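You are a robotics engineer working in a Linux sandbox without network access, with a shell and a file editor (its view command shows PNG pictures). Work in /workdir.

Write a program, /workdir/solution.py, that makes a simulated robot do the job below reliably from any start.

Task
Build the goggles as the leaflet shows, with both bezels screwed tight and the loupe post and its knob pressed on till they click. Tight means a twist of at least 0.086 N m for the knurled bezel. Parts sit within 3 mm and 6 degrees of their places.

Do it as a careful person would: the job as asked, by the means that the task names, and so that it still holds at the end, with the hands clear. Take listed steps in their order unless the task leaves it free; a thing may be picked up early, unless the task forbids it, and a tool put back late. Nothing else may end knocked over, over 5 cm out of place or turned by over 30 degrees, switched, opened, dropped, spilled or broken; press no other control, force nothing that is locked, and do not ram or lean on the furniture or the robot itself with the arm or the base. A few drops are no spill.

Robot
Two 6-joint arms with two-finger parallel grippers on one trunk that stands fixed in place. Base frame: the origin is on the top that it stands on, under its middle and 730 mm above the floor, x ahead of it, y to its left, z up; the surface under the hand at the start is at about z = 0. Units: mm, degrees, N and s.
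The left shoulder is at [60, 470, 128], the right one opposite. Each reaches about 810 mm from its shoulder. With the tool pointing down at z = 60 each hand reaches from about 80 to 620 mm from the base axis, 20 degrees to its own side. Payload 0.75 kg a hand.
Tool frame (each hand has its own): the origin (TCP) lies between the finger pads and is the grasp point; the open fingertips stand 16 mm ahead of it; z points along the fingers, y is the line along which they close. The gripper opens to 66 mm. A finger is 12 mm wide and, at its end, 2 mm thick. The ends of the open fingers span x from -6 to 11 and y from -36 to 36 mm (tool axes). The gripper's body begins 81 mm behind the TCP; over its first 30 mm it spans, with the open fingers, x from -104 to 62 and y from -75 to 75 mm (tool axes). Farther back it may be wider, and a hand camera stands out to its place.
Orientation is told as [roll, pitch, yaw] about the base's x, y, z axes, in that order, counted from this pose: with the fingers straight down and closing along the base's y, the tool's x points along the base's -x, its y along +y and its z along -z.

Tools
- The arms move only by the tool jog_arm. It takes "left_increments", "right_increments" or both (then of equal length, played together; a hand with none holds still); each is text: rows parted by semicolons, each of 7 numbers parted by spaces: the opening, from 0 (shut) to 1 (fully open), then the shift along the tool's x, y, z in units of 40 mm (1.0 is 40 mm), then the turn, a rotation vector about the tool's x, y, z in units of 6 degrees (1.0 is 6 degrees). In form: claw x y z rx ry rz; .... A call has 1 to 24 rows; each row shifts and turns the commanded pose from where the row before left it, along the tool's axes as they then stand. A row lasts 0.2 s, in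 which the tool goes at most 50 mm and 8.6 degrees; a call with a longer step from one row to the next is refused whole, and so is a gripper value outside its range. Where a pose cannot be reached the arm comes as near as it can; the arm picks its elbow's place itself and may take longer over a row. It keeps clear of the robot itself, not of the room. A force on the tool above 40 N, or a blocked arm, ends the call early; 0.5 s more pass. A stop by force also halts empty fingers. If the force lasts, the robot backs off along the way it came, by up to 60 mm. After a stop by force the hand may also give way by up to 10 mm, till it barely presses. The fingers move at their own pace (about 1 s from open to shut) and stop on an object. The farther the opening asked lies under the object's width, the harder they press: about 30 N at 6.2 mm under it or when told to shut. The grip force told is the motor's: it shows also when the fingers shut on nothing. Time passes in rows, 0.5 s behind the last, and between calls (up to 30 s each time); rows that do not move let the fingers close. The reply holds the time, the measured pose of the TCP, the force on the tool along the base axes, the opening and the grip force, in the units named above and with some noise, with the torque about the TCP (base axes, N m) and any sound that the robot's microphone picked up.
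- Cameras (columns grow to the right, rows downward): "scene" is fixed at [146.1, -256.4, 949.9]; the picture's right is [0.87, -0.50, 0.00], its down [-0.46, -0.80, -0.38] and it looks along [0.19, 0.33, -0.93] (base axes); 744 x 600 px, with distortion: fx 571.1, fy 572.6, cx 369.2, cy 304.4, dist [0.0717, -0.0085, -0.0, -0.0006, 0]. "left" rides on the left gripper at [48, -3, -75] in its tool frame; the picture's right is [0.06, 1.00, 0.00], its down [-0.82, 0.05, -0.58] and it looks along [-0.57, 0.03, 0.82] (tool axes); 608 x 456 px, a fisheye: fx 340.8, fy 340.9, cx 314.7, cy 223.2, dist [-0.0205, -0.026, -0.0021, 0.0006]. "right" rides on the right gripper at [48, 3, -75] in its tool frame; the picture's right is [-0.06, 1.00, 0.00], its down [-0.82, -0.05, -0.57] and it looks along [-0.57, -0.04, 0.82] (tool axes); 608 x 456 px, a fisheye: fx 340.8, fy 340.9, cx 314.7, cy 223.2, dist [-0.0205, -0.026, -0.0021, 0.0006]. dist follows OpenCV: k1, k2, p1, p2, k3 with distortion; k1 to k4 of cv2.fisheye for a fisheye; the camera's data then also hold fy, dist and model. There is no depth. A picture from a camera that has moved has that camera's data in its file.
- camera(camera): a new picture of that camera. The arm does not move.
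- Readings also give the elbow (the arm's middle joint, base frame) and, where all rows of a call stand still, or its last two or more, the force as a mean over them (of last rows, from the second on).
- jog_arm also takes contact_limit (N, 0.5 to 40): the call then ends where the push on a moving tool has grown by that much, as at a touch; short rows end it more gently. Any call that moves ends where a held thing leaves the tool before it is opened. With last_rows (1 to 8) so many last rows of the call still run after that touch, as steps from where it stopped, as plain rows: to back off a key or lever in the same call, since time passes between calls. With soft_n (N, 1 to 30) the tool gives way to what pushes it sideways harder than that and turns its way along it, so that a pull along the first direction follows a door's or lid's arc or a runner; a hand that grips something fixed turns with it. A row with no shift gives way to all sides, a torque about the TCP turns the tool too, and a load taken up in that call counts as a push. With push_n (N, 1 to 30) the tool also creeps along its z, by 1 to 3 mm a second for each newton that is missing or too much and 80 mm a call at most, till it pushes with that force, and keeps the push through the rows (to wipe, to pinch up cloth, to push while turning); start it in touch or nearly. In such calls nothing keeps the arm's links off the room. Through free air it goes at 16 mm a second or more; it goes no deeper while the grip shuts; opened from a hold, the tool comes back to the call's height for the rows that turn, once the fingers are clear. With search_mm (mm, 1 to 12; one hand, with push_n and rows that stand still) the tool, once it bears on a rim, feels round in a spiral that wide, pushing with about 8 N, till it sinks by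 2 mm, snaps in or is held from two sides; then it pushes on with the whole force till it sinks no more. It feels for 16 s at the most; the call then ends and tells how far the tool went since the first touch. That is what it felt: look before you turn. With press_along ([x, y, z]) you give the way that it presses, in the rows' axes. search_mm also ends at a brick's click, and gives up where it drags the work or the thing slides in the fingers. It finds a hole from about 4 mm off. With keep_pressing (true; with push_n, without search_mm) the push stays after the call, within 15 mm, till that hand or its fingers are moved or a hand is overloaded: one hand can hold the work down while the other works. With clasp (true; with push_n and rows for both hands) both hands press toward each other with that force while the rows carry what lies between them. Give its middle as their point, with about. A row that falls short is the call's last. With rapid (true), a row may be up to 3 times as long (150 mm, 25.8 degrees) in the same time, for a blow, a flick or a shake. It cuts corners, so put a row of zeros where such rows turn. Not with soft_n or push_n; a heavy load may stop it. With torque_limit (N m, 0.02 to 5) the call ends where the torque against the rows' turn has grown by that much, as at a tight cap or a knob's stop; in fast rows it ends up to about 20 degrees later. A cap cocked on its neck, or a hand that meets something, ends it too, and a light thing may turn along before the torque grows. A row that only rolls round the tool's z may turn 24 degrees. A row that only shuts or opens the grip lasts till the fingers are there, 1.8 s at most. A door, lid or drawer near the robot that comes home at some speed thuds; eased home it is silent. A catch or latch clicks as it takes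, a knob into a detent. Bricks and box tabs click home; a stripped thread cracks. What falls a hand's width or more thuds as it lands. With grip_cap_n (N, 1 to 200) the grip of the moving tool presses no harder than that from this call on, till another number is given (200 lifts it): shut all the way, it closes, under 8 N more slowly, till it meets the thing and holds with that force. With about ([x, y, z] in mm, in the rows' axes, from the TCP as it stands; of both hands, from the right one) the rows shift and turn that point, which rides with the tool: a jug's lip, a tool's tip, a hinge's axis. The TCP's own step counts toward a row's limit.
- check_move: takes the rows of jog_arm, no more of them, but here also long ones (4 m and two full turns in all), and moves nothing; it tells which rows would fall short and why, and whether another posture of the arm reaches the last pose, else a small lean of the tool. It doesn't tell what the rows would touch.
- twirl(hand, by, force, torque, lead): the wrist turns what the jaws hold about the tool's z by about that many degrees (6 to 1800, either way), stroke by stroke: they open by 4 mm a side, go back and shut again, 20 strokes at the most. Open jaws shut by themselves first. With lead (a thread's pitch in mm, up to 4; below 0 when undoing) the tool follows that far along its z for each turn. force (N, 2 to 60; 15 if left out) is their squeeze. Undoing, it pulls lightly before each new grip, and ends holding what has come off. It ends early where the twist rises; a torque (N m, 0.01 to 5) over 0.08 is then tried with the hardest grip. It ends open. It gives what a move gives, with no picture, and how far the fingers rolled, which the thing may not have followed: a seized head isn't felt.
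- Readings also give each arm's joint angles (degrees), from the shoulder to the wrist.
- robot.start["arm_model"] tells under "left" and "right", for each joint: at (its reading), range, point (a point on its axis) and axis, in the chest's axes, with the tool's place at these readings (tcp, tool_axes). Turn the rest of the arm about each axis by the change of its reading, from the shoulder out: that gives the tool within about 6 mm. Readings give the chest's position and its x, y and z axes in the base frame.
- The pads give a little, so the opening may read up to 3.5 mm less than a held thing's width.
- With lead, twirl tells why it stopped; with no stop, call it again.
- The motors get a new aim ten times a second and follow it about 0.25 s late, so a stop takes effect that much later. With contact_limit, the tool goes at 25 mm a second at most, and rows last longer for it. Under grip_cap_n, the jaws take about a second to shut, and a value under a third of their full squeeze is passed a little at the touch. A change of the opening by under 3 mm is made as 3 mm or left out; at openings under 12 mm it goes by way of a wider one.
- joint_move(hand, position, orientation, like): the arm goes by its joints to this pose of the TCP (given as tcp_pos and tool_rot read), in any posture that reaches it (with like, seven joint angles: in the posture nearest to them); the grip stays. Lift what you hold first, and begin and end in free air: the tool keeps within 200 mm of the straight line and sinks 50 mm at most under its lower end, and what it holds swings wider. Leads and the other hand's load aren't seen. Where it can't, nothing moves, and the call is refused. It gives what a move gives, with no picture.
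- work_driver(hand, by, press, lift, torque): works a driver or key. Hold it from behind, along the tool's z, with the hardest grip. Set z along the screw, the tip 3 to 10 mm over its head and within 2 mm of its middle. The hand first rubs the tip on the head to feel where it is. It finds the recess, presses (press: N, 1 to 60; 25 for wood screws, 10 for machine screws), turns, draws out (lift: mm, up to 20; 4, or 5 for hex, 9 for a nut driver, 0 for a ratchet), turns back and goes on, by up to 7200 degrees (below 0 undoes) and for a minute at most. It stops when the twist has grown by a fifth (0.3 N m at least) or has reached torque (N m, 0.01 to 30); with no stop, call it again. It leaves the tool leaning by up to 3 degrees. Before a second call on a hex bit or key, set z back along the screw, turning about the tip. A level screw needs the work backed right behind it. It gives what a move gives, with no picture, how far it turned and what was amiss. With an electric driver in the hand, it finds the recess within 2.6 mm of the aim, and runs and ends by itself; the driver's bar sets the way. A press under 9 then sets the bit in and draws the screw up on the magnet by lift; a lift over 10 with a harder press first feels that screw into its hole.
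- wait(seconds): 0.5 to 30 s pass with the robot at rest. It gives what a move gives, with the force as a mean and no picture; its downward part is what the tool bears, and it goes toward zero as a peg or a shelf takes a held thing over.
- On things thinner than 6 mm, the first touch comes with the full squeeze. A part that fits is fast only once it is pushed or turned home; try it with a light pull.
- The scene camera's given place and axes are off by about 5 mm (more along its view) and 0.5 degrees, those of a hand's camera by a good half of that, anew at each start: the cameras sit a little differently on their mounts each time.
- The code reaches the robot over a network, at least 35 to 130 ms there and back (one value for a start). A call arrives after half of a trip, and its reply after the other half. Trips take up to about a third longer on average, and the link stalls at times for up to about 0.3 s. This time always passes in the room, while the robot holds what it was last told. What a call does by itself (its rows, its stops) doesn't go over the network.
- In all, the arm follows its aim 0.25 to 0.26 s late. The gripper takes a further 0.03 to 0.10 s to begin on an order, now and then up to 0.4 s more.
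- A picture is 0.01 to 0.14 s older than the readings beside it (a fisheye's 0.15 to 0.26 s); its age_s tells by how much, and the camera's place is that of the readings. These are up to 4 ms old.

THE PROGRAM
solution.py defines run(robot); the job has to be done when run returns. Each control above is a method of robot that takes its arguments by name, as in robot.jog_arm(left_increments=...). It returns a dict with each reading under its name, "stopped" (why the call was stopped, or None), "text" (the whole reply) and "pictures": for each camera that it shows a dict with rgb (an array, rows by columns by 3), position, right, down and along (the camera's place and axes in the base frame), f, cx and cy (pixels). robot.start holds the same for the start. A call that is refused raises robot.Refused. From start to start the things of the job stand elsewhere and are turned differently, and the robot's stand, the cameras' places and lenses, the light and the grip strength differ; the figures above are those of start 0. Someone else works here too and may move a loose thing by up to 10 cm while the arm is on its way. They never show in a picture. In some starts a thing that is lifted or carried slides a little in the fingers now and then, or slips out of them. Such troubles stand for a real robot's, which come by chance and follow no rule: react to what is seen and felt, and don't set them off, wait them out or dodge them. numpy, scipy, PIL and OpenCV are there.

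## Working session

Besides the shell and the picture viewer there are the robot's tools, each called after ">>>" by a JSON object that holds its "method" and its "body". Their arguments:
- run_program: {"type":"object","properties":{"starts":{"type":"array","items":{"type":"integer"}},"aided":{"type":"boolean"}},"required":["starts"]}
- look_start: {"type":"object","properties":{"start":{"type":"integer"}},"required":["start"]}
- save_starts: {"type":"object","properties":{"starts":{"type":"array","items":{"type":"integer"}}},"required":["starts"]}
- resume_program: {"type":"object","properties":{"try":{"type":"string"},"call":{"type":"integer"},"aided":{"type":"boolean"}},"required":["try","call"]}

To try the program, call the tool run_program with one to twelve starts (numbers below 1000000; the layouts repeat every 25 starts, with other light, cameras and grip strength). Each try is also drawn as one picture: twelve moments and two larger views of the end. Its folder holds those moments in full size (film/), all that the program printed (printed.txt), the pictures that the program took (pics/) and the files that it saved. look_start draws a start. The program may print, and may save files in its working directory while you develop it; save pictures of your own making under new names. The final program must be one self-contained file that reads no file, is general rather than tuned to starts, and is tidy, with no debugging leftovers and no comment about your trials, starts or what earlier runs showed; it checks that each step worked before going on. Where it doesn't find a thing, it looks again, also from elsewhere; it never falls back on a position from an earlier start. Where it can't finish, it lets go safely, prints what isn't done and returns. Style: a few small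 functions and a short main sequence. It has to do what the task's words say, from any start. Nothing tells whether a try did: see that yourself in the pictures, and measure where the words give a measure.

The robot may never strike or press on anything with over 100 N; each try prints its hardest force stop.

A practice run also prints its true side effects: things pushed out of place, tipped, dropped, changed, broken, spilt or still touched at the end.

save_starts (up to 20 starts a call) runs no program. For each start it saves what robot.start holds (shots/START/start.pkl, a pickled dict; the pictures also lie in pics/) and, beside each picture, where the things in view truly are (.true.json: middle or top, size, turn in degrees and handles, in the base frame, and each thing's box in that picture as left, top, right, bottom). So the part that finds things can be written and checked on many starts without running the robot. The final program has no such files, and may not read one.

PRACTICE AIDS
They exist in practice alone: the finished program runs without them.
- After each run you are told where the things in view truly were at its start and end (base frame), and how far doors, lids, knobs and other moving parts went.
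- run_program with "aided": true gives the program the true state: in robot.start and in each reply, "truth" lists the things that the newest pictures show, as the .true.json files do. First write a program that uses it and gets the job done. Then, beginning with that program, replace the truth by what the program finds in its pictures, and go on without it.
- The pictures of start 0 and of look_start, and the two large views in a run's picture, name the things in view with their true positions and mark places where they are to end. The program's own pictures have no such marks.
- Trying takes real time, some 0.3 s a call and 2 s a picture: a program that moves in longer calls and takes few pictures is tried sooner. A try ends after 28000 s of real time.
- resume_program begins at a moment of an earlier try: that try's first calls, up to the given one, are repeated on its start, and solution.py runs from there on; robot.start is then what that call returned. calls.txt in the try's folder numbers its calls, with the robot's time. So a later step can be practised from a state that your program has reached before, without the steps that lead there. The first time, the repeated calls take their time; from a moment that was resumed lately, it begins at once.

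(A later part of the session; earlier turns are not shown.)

View /workdir/pics/m.png

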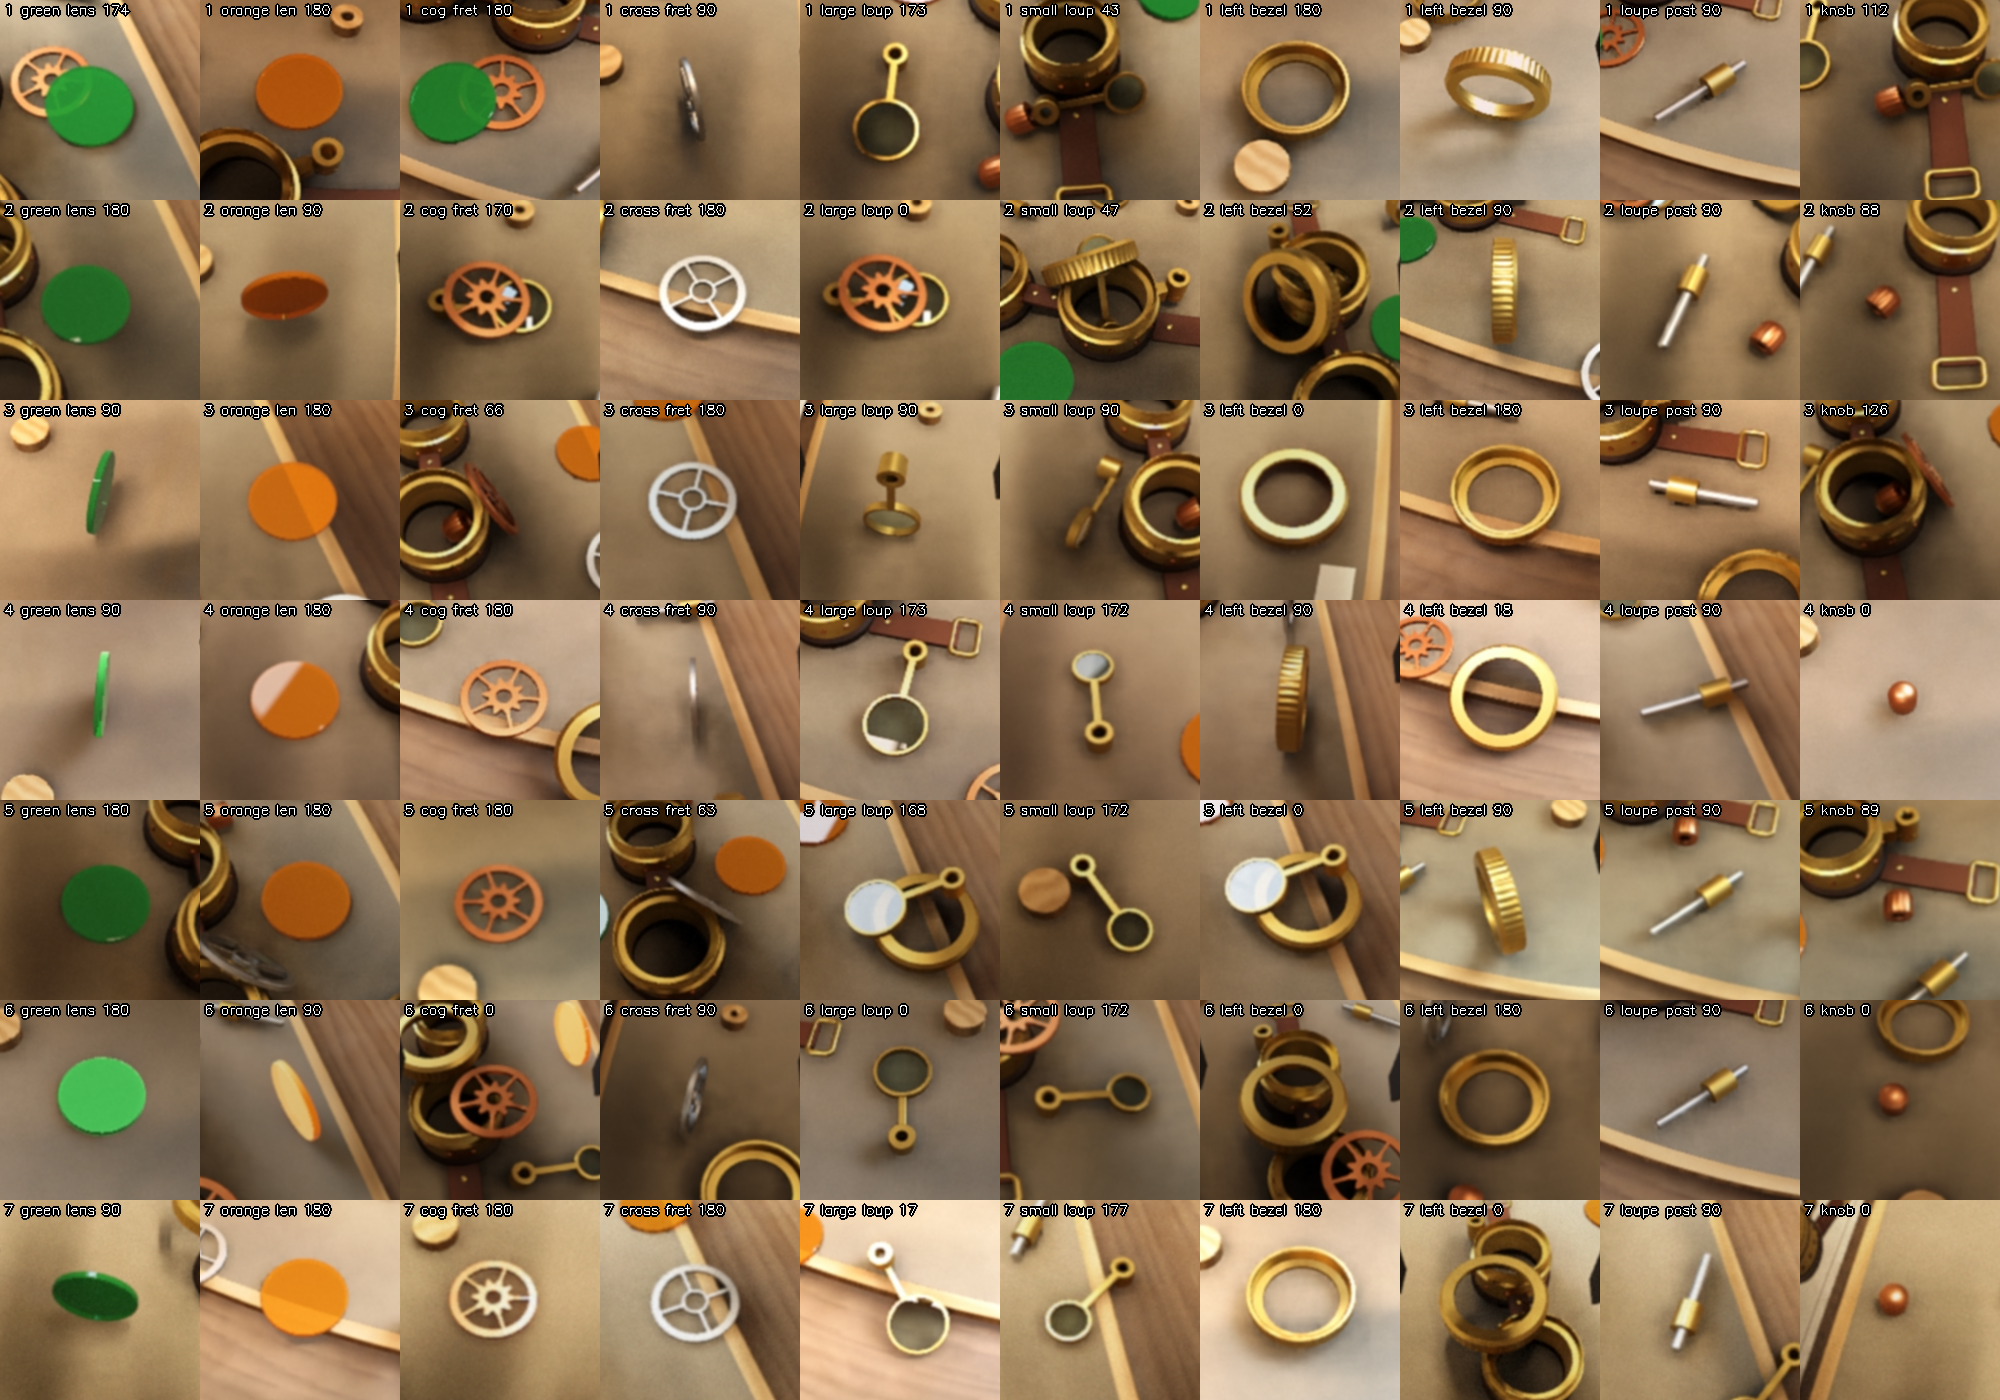

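```bash
cd /workdir; ls; wc -l src/*; cat build.sh; cat src/10_geometry.py src/20_shapes.py
```

```text
__pycache__
acts.py
boot.py
build.sh
cand.pkl
cand.py
collect.py
cs.py
dev.py
devrun.py
ds.py
errfit.py
exp1.py
fing.py
fing2.py
fitkit.py
fitkit2.py
fitkit3.py
geo.py
good1.py
good2.py
good3.py
harness.py
ih.py
ih2.py
insp.py
kin.py
last.sh
leaf.py
lg.sh
lib.py
mont.py
mv.py
p.out
pics
plan_old.py
plot.py
poses0.pkl
poses1.pkl
poses2.pkl
prof.py
refit.py
refit2.py
runs
sal.py
scatter.py
shots
show_true.py
solution.py
src
src_035
st.py
start0
state
t.py
t2.py
t3.py
t4.py
t5.py
t6.py
t7.py
t8.py
vis0.py
vis1.py
   63 src/10_geometry.py
  120 src/20_shapes.py
  192 src/30_vision.py
  121 src/40_world.py
  201 src/50_arm.py
   68 src/60_parts.py
  202 src/65_bench.py
   98 src/70_plan.py
  143 src/75_handle.py
  171 src/80_finish.py
   66 src/90_main.py
 1445 total
#!/bin/bash
cd /workdir; python - <<'P'
import glob
open('lib.py','w').write('\n\n\n'.join(open(f).read().strip('\n') for f in sorted(glob.glob('src/*.py')))+'\n')
P
"""Builds the leaflet's goggles with two arms, guided by the cameras on their hands.

Lengths are in mm, angles in degrees, forces in N. A pose is a 4 x 4 matrix; a small
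change of pose is six numbers: a shift and a rotation vector.
"""
from collections import Counter
from dataclasses import dataclass
from itertools import product

import cv2
import numpy as np
from numpy.linalg import inv, norm
from scipy.spatial.transform import Rotation


class Trouble(Exception):
    """A step did not work out."""


def give_up(reason):
    raise Trouble(reason)


# ---------------------------------------------------------------- poses

def pose(position=(0, 0, 0), rotation=np.eye(3)):
    matrix = np.eye(4)
    matrix[:3, :3], matrix[:3, 3] = rotation, position
    return matrix


def shift(x=0, y=0, z=0, rx=0, ry=0, rz=0):
    return pose((x, y, z), cv2.Rodrigues(np.radians([rx, ry, rz], dtype=float))[0])


def up(frame, height):
    return shift(z=height) @ frame


def gap(start, end):
    """The shift and turn, in the axes of start, that lead to end."""
    step = inv(start) @ end
    return np.r_[step[:3, 3], np.degrees(cv2.Rodrigues(step[:3, :3])[0].ravel())]


def place(frame, points):
    return np.asarray(points) @ frame[:3, :3].T + frame[:3, 3]


def unit(vectors):
    return vectors / (norm(vectors, axis=-1, keepdims=True) + 1e-12)


def heading(frame):
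    return np.degrees(np.arctan2(frame[1, 0], frame[0, 0]))


def lean(frame):
    return np.degrees(np.arccos(np.clip(frame[2, 2], -1, 1)))


def wrap(angle, period=360):
    return (angle + period / 2) % period - period / 2
# ---------------------------------------------------------------- the parts' shapes

class Shape:
    """Turned bodies (x, y, profile of radii and heights) and straight edges (end, end).

    A profile runs up the outside, over the top and down the inside. The first body
    stands on the origin; a search looks for it alone and then turns the rest about it.
    The shape repeats after a turn by period; 0 stands for a round one.
    """

    def __init__(self, bodies=(), lines=(), period=0):
        self.bodies, self.lines, self.period = list(bodies), list(lines), period
        points, tangents, cones = [], [], []
        for x, y, profile in self.bodies:
            profile = np.array(profile, float)
            cones += [(x, y, *a, *b) for a, b in zip(profile, profile[1:])]
            runs = unit(np.diff(profile, axis=0))
            sharp = np.r_[True, (runs[1:] * runs[:-1]).sum(1) < 0.8, True]
            for radius, z in profile[sharp & (profile[:, 0] > 0.1)]:
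                angle = np.linspace(0, 2 * np.pi, int(16 + 2.5 * radius), endpoint=False)
                cos, sin = np.cos(angle), np.sin(angle)
                points.append(np.c_[x + radius * cos, y + radius * sin, z + 0 * cos])
                tangents.append(np.c_[-sin, cos, 0 * cos])
        for a, b in np.array(self.lines, float):
            count = int(norm(b - a) / 2) + 1
            points.append(np.linspace(a, b, 2 * count + 1)[1::2])
            tangents.append(np.tile(unit(b - a), (count, 1)))
        self.points, self.tangents = np.vstack(points), np.vstack(tangents)
        self.cones = np.array(cones).reshape(-1, 6)
        self.top = max([z for *_, z in cones], default=0)
        self.width = np.ptp(self.points[:, :2], axis=0).max()
        self.middle = (self.points.min(0) + self.points.max(0)) / 2
        self.walls = np.array([
            (x, y, r0 + u * (r1 - r0), z0 + u * (z1 - z0), (r0 - r1) / (z1 - z0))
            for x, y, r0, z0, r1, z1 in cones if z1 > z0
            for u in np.linspace(0, 1, 2 * int(1 + np.hypot(z1 - z0, r1 - r0) / 1.6) + 1)[1::2]
        ]).reshape(-1, 5)

    def at(self, frame):
        """This shape, shifted and turned about the vertical."""
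        x0, y0, z0 = frame[:3, 3]
        return Shape([(*place(frame, np.array([x, y, 0]))[:2], np.add(profile, (0, z0)))
                      for x, y, profile in self.bodies],
                     [place(frame, np.array(line)) for line in self.lines], self.period)

    def __add__(self, other):
        return Shape(self.bodies + other.bodies, self.lines + other.lines, self.period)

    def core(self):
        return Shape(self.bodies[:1])

    def contours(self, eye):
        """Points and tangents where the sight from eye grazes a curved wall."""
        x, y, radius, z, slope = np.tile(self.walls, (2, 1)).T
        cos = (radius - slope * (eye[2] - z)) / (np.hypot(eye[0] - x, eye[1] - y) + 1e-9)
        side = np.repeat([1, -1], len(self.walls))
        angle = np.arctan2(eye[1] - y, eye[0] - x) + side * np.arccos(np.clip(cos, -1, 1))
        normals = np.c_[np.cos(angle), np.sin(angle), slope]
        points = np.c_[x + radius * np.cos(angle), y + radius * np.sin(angle), z]
        return points[abs(cos) < 1], unit(np.cross(normals, eye - points))[abs(cos) < 1]

    def hides(self, points, eye):
        """Which points lie behind one of the bodies."""
        x, y, r0, z0, r1, z1 = self.cones.T[:, :, None]
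        sight = unit(eye - points)
        climb = np.where(abs(sight[:, 2]) < 1e-4, 1e-4, sight[:, 2])
        t0, dt = (z0 - points[:, 2]) / climb, (z1 - z0) / climb
        px, py = points[:, 0] - x + t0 * sight[:, 0], points[:, 1] - y + t0 * sight[:, 1]
        dx, dy, dr = dt * sight[:, 0], dt * sight[:, 1], r1 - r0
        a, b = dx * dx + dy * dy - dr * dr + 1e-9, px * dx + py * dy - r0 * dr
        square = b * b - a * (px * px + py * py - r0 * r0)
        u = (np.sqrt(abs(square)) * np.array([1, -1])[:, None, None] - b) / a
        return ((square > 0) & (u >= 0) & (u <= 1) & (t0 + u * dt > 0.3)).any((0, 1))

    def edges(self, eye):
        """Points and tangents of all edges that show from eye."""
        points, tangents = self.contours(eye)
        points, tangents = np.vstack([self.points, points]), np.vstack([self.tangents, tangents])
        free = ~self.hides(points, eye)
        return points[free], tangents[free]


def bar(start, end, width, z):
    """The two upper edges of a flat bar."""
    side = unit(np.array([start[1] - end[1], end[0] - start[0], 0])) * width / 2
    return [(np.r_[start, z] + s, np.r_[end, z] + s) for s in (side, -side)]


def spokes(count, first, inner, outer, width, z):
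    angles = np.radians(first + np.arange(count) * 360 / count)
    return [line for way in np.c_[np.cos(angles), np.sin(angles)]
            for line in bar(inner * way, outer * way, width, z)]


def fret(boss, count, first):
    rim = [(22.9, 0.5), (23.7, 3), (19.3, 3), (20, 0.5)]
    return Shape([(0, 0, rim), (0, 0, boss)], spokes(count, first, 11, 19, 1.7, 3), 360 / count)


def loupe(radius):
    ring = [(radius + 0.1, 0), (radius - 0.15, 4.2), (radius - 2, 4.3), (radius - 1.6, 3.55)]
    hub = [(6.9, 0), (6.8, 12), (3.15, 12), (3.2, 0)]
    return Shape([(0, 0, ring), (LOUPE_ARM, 0, hub)], bar((radius + 1, 0), (LOUPE_ARM - 7, 0), 3.8, 2.5), 360)


def dome(radius, z, height):
    return [(radius * np.cos(angle), z + height * np.sin(angle)) for angle in np.linspace(0, np.pi / 2, 25)]


CUP_SPAN, LUG, LOUPE_ARM = 78, (22, -38.1), 44
CUP = [(29.1, 1), (28, 26.3), (25.75, 26.7), (24.9, 36.2), (24.4, 30.3), (20.8, 30.3), (20.7, 3)]
FRAME = Shape([(0, 0, CUP), (0, CUP_SPAN, CUP), (*LUG, [(6.9, 14), (6.75, 26.1), (3.55, 26), (3.5, 14)])],
              bar((0, -32), (0, -78), 20.7, 2) + bar((0, 110), (0, 156), 20.7, 2), 360)
LENS = Shape([(0, 0, [(23.3, 0.5), (23.8, 4), (0, 4)])])
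COG_FRET = fret([(4.3, 3), (4.3, 0.5)], 5, -90)
CROSS_FRET = fret([(7.15, 0.5), (7.15, 3), (5.65, 3), (5.65, 0.5)], 4, 0)
BEZEL = Shape([(0, 0, [(29.8, 1.4), (29.6, 10), (27.6, 12), (21.15, 12), (22, 10)])])
POST = Shape([(0, 0, [(6.9, 12), (6.9, 27.2), (3, 27.2), (3, 60.8), (1.8, 62), (0, 62)])])
KNOB = Shape([(0, 0, [(7.4, 0)] + dome(8, 10, 6.8))])
LARGE_LOUPE, SMALL_LOUPE = loupe(17), loupe(12)
```

```bash
cd /workdir; cat src/30_vision.py src/40_world.py
```

```text
# ---------------------------------------------------------------- fitting shapes to pictures

SIGHT = 400


def finger_lines(width):
    """Each finger's far edge, tip and outer edge, in the tool's frame."""
    corners = np.array([(-17.8, 4.37, -29.8), (-1.67, 0, 16.1), (8.93, 0, 16.1), (8.23, 1.72, 16.1), (14.24, 14.78, -13.9)])
    return [(corners[[i, i + 1]] + (0, width / 2, 0)) * (1, side, 1) for side in (1, -1) for i in (0, 1, 3)]


class View:
    """A hand camera's picture with the arm's readings at that moment."""

    def __init__(self, picture, arm, joints, width):
        self.arm, self.joints, self.width = arm, joints, width
        self.focal = np.array([picture["f"], picture["fy"]])
        self.middle = np.array([picture["cx"], picture["cy"]])
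        self.distortion = np.r_[np.array(picture["dist"])[::-1], 1]
        self.rgb = cv2.GaussianBlur(picture["rgb"].astype(np.float32), (0, 0), 0.8)
        light = 2 * cv2.GaussianBlur(self.rgb.mean(2), (0, 0), 8)[..., None] + 50
        self.slopes = [cv2.Sobel(self.rgb, cv2.CV_32F, *order, ksize=1) / light for order in ((1, 0), (0, 1))]
        self.strengths = None

    def camera(self):
        return self.arm.camera(self.joints)

    def pixels(self, points):
        """Where points, given in the camera's frame, lie in the picture."""
        off_axis = np.hypot(points[..., 0], points[..., 1]) + 1e-9
        angle = np.minimum(np.arctan2(off_axis, points[..., 2]), 1.3)
        bent = angle * np.polyval(self.distortion, angle * angle) / off_axis
        return points[..., :2] * bent[..., None] * self.focal + self.middle

    def frames(self, points):
        pixels = self.pixels(points)
        inside = ((pixels > 5) & (pixels < np.array(self.rgb.shape[1::-1]) - 6)).all(-1)
        return inside & (norm(pixels - self.middle, axis=-1) < 0.98 * self.focal[0])

    def shows(self, points):
        """Which points lie in the picture and clear of the fingers."""
        free = self.frames(points)
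        lines = place(inv(self.arm.mount), np.array(finger_lines(self.width)))
        for finger in (lines[:3], lines[3:]):
            sides = unit(np.cross(finger[:, 0], finger[:, 1]))
            sides *= np.sign(sides @ finger.mean((0, 1)))[:, None]
            free &= (unit(points) @ sides.T).min(-1) < -0.006
        return free

    def normals(self, points, tangents):
        along = unit(self.pixels(points + 0.1 * tangents) - self.pixels(points))
        return np.c_[-along[:, 1], along[:, 0]]

    def nearest_edges(self, pixels, normals, reach):
        """How far along each normal the likeliest edge lies, and how clear it is."""
        half = max(3, int(2.5 * reach)) + 1
        steps = np.arange(-half, half + 0.1, 0.5)
        path = (pixels[:, None] + steps[:, None] * normals[:, None]).astype(np.float32)
        gx, gy = (cv2.remap(slope, path, None, cv2.INTER_CUBIC) for slope in self.slopes)
        nx, ny = normals.T[:, :, None, None]
        across, along = norm(gx * nx + gy * ny, axis=-1), norm(gy * nx - gx * ny, axis=-1)
        before, here, after = across[:, :-2], across[:, 1:-1], across[:, 2:]
        peak = (here > before) & (here >= after) & (here > 1.5 * along[:, 1:-1])
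        offsets = steps[1:-1] + 0.25 * peak * (before - after) / np.minimum(before - 2 * here + after, -1e-9)
        weights = peak * clarity(here) * np.exp(-0.5 * (offsets / reach) ** 2)
        best = np.arange(len(pixels)), weights.argmax(1)
        return offsets[best], weights[best]

    def edge_strength(self, pixels, normals):
        """How clear an edge with each normal lies within a pixel of these places."""
        if self.strengths is None:
            angles = np.arange(8) * np.pi / 8
            across = [norm(self.slopes[0] * np.cos(a) + self.slopes[1] * np.sin(a), axis=-1) for a in angles]
            self.strengths = np.array([
                cv2.dilate(np.uint8(255 * clarity(across[k]) * (across[k] > 2 * across[k - 4]) * ridge(across[k], a)),
                           np.ones((3, 3))) for k, a in enumerate(angles)])
        kind = np.rint(np.arctan2(normals[:, 1], normals[:, 0]) * 8 / np.pi).astype(int) % 8
        column, row = np.moveaxis(np.clip(pixels + 0.5, 0, np.array(self.rgb.shape[1::-1]) - 1).astype(int), -1, 0)
        return self.strengths[kind, row, column] / 255

    def colours(self, points):
        """The logarithms of red and of blue over green at those points that show."""
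        column, row = np.rint(self.pixels(points[self.shows(points)])).astype(int).T
        logs = np.log(self.rgb[row, column] + 10)
        return logs[:, [0, 2]] - logs[:, [1]]


def clarity(slope):
    return slope ** 2 / (slope ** 2 + 0.04 ** 2)


def ridge(image, angle):
    """Where image is no lower than its two neighbours in that direction."""
    step = np.rint([np.sin(angle), np.cos(angle)]).astype(int)
    return (image >= np.roll(image, step, (0, 1))) & (image >= np.roll(image, -step, (0, 1)))


def outline(view, shape, seen, cover):
    """The shape's edge points that show, in its own and the camera's frame, and their normals."""
    eye = inv(seen)[:3, 3]
    points, tangents = shape.edges(eye)
    spots = place(seen, points)
    keep = view.shows(spots) if shape.bodies else view.frames(spots)
    if cover:
        keep &= ~cover.hides(points, eye)
    return points[keep], spots[keep], view.normals(spots[keep], tangents[keep] @ seen[:3, :3].T)


def match(view, shape, seen, reach, cover=None):
    """Compares the shape at the pose seen (camera's frame) with the picture's edges.

    Gives the information on the pose, the pull on it, and the weight of each edge point.
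    """
    points, spots, normals = outline(view, shape, seen, cover)
    if len(points) < 10:
        return np.zeros((6, 6)), np.zeros(6), np.zeros(0)
    pixels = view.pixels(spots)
    offsets, weights = view.nearest_edges(pixels, normals, reach)
    slope = np.stack([((view.pixels(spots + 0.01 * axis) - pixels) * normals).sum(1) * 100
                      for axis in seen[:3, :3].T], 1)
    slope = np.c_[slope, np.radians(np.cross(points, slope))]
    weighted = slope.T * weights * 300 / (len(points) + 50)
    return weighted @ slope, weighted @ offsets, weights


def fit(sights, shape, guess, spread, cover=None, reaches=(3, 2, 1.5, 1, 1)):
    """The pose near guess that suits all sights (view, camera pose), and a score from 0 to 1."""
    found, prior = guess, np.diag(1 / np.square(spread, dtype=float))
    for reach in reaches:
        matches = [match(view, shape, inv(camera) @ found, reach, cover) for view, camera in sights]
        information, pull = (sum(m[k] for m in matches) for k in (0, 1))
        found = found @ shift(*np.linalg.solve(information + prior, pull + prior @ gap(found, guess)))
    weights = np.concatenate([m[2] for m in matches])
    return found, weights.sum() / (len(weights) + 10)


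def rate(view, shape, seen, moves, cover=None):
    """Rough scores of the shape at the pose seen, shifted by each move along its own axes."""
    _, spots, normals = outline(view, shape, seen, cover)
    scores, best = np.zeros(len(moves)), np.arange(len(moves))
    for count in (25, 120):
        every = len(spots) // count + 1
        pixels = view.pixels(np.float32(spots[::every] + (moves[best] @ seen[:3, :3].T)[:, None]))
        scores[best] = view.edge_strength(pixels, normals[::every]).sum(1) / (len(spots[::every]) + 10)
        best = np.argsort(-scores)[:100]
    return scores


def grid(half, step):
    """Points spaced by step that reach half, one number for each axis, to both sides."""
    return np.stack(np.meshgrid(*(np.arange(-(h // step), h // step + 1) * step for h in half)), -1).reshape(-1, 3)


def track(sights, shape, guesses, half, spread, cover=None, starts=1):
    """The shape's pose within about half (the sights' x, y, z) of one of the guesses, and its score."""
    moves = grid(half, norm(guesses[0][:3, 3] - sights[0][1][:3, 3]) / 190)
    peaks = []
    for guess in guesses:
        scores = np.mean([rate(view, shape, inv(camera) @ guess, moves @ guess[:3, :3], cover) for view, camera in sights], 0)
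        scores -= 0.02 * norm(moves, axis=1) / (max(half) + 1)
        for _ in range(starts):
            best = scores.argmax()
            peaks.append((scores[best], pose(moves[best]) @ guess))
            scores[norm(moves - moves[best], axis=1) < 1.5] = 0
    peaks.sort(key=lambda peak: -peak[0])
    return max((fit(sights, shape, start, spread, cover) for _, start in peaks[:starts]), key=lambda result: result[1])


def turns(shape, guess):
    """All the ways that the shape may be turned at that place."""
    return [guess @ shift(rz=angle) for angle in np.arange(0, shape.period or 1, 4)]


def scan(view, shape, centre, half, count):
    """The likeliest places of the upright shape within half (x, y) of centre."""
    to_camera, peaks = inv(view.camera()), []
    for tile in centre + grid((half[0] + 20, half[1] + 20, 0), 44):
        seen = to_camera @ pose(tile)
        if norm(seen[:3, 3]) < SIGHT and view.frames(seen[:3, 3]):
            moves = grid((23, 23, 0), norm(seen[:3, 3]) / 190)
            scores = rate(view, shape, seen, moves)
            peaks.append((scores.max(), tile + moves[scores.argmax()]))
    return [pose(spot) for spot in distinct([peak for peak in peaks if peak[0] > 0.25], count)]


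def distinct(rated, count):
    """The best of these (score, place) that lie apart."""
    spots = []
    for _, spot in sorted(rated, key=lambda item: -item[0]):
        if len(spots) < count and all(norm(spot - other) > 10 for other in spots):
            spots.append(spot)
    return spots
# ---------------------------------------------------------------- the arms' true geometry

JOINTS = [0, 1, 3, 4, 5, 6]
DOWN = np.diag([-1.0, 1, -1])
ERROR_SPREAD = np.r_[5, 5, 2, 0.3, 0.4, 0.3, 1, 0.7, 0.7, 2.5, 2.5, 2.5, [0.6] * 3, [0.3] * 3]


def twists(axes, points):
    """How a degree about each axis moves the base's origin, and turns it."""
    return np.c_[np.radians(np.cross(points, axes)), axes]


def free_twists(frame):
    return np.vstack([np.c_[frame[:3, :3].T, np.zeros((3, 3))], twists(frame[:3, :3].T, frame[:3, 3])])


def effect(moves, frame):
    """What these twists do to a pose, in its own axes: one column for each."""
    shifts = moves[:, :3] + np.radians(np.cross(moves[:, 3:], frame[:3, 3]))
    return np.vstack([frame[:3, :3].T @ shifts.T, frame[:3, :3].T @ moves[:, 3:].T])


class Linkage:
    """An arm's geometry, with the errors of its foot, its joints and its flange."""

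    def __init__(self, start, hand):
        model = start["arm_model"][hand]
        chest = pose(start["chest position"], np.transpose(start["chest axes"]))
        self.hand, self.side = hand, 1 if hand == "left" else -1
        self.axes = unit(np.array(model["axis"])[JOINTS] @ chest[:3, :3].T)
        self.points = place(chest, np.array(model["point"])[JOINTS])
        self.home, self.limits = np.array(model["at"])[JOINTS], np.array(model["range"])[JOINTS]
        self.home_tool = chest @ pose(model["tcp"], Rotation.from_matrix(np.transpose(model["tool_axes"])).as_matrix())
        self.errors = np.zeros(18)
        along = unit(np.array([-0.572, 0.033 * self.side, 0.82]))
        down = unit(np.cross(along, (0.06 * self.side, 1, 0)))
        self.mount = pose((47.5, -3 * self.side, -75.3), np.c_[np.cross(down, along), down, along])

    def chain(self, joints, errors):
        """The tool's pose, and the twists of the foot, the joints and the flange."""
        foot = link = shift(*errors[:6])
        axes, points = [], []
        for axis, point, angle in zip(self.axes, self.points, joints - self.home + errors[6:12]):
            axes.append(link[:3, :3] @ axis)
            points.append(place(link, point))
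            link = link @ pose(point) @ shift(0, 0, 0, *axis * angle) @ pose(-point)
        tool = link @ self.home_tool @ shift(*errors[12:])
        return tool, np.vstack([free_twists(foot), twists(np.array(axes), np.array(points)), free_twists(tool)])

    def tool(self, joints):
        return self.chain(joints, self.errors)[0]

    def camera(self, joints):
        return self.tool(joints) @ self.mount

    def told(self, joints):
        """The tool's pose as the robot's readings and orders have it."""
        return self.chain(joints, np.zeros(18))[0]

    def solve(self, goal, joints, errors=None):
        """Joint angles near these that bring the tool to goal, or None."""
        for _ in range(30):
            tool, moves = self.chain(joints, self.errors if errors is None else errors)
            miss = gap(tool, goal)
            if norm(miss) < 0.005:
                return joints
            step = np.linalg.lstsq(effect(moves[6:12], tool), miss, rcond=1e-4)[0]
            joints = joints + step / max(1, abs(step).max() / 25)
        return None

    def read(self, reply):
        """The joint angles of a reply, refined by its finer reading of the tool's pose."""
        turn = Rotation.from_euler("xyz", reply[self.hand + "_tool_rot"], degrees=True).as_matrix()
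        coarse = np.array(reply[self.hand + "_joint angles"])[JOINTS]
        fine = self.solve(pose(reply[self.hand + "_tcp_pos"], turn @ DOWN), coarse, np.zeros(18))
        return coarse if fine is None else fine

    def find_mount(self, views):
        """Finds the camera's true place on the hand from the fingers' edges."""
        fingers, nominal = Shape(lines=finger_lines(views[0].width)), self.mount
        found, score = track([(view, nominal) for view in views], fingers, [np.eye(4)], (9, 9, 9), [5, 5, 5, 1, 1, 1], starts=6)
        self.mount = inv(found) @ nominal
        return score


class Landmark:
    """A thing's pose for as long as nobody touches it, with what is known of it beforehand."""

    def __init__(self, guess, spread):
        self.pose = self.guess = guess
        self.spread, self.sightings = np.array(spread, float), []

    def add(self, view, shape, seen, cover=None):
        """Notes where the view alone, free of all that was known, has the thing (camera's frame)."""
        information, pull, _ = match(view, shape, seen, 1, cover)
        seen = seen @ shift(*np.linalg.solve(information + 0.01 * np.eye(6), pull))
        blur = np.diag([0.25, 0.25, 0.25, 0.15, 0.15, 0.15]) ** 2
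        self.sightings.append((view.arm, view.joints, seen, inv(inv(information + 1e-6 * np.eye(6)) + blur)))


def calibrate(arms, landmarks, rounds=3):
    """Adjusts the arms' errors and the landmarks' poses till all sightings agree."""
    size = 18 * len(arms) + 6 * len(landmarks)
    for _ in range(rounds):
        spread = np.r_[np.tile(ERROR_SPREAD, len(arms)), np.ravel([mark.spread for mark in landmarks])]
        normal = np.diag(spread ** -2)
        pull = normal @ np.concatenate([-arm.errors for arm in arms] + [gap(m.pose, m.guess) for m in landmarks])
        for number, mark in enumerate(landmarks):
            for arm, joints, seen, information in mark.sightings:
                tool, moves = arm.chain(joints, arm.errors)
                miss = gap(mark.pose, tool @ arm.mount @ seen)
                slope = np.c_[-effect(moves, mark.pose), np.eye(6)]
                index = np.r_[18 * arms.index(arm) + np.arange(18), size - 6 * (len(landmarks) - number) + np.arange(6)]
                weighted = slope.T @ information / np.sqrt(1 + miss @ information @ miss / 10)
                normal[np.ix_(index, index)] += weighted @ slope
                pull[index] += weighted @ miss
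        step = np.linalg.solve(normal, pull)
        for arm, change in zip(arms, step[:18 * len(arms)].reshape(-1, 18)):
            arm.errors = arm.errors + change
        for mark, change in zip(landmarks, step[18 * len(arms):].reshape(-1, 6)):
            mark.pose = mark.pose @ shift(*change)
```

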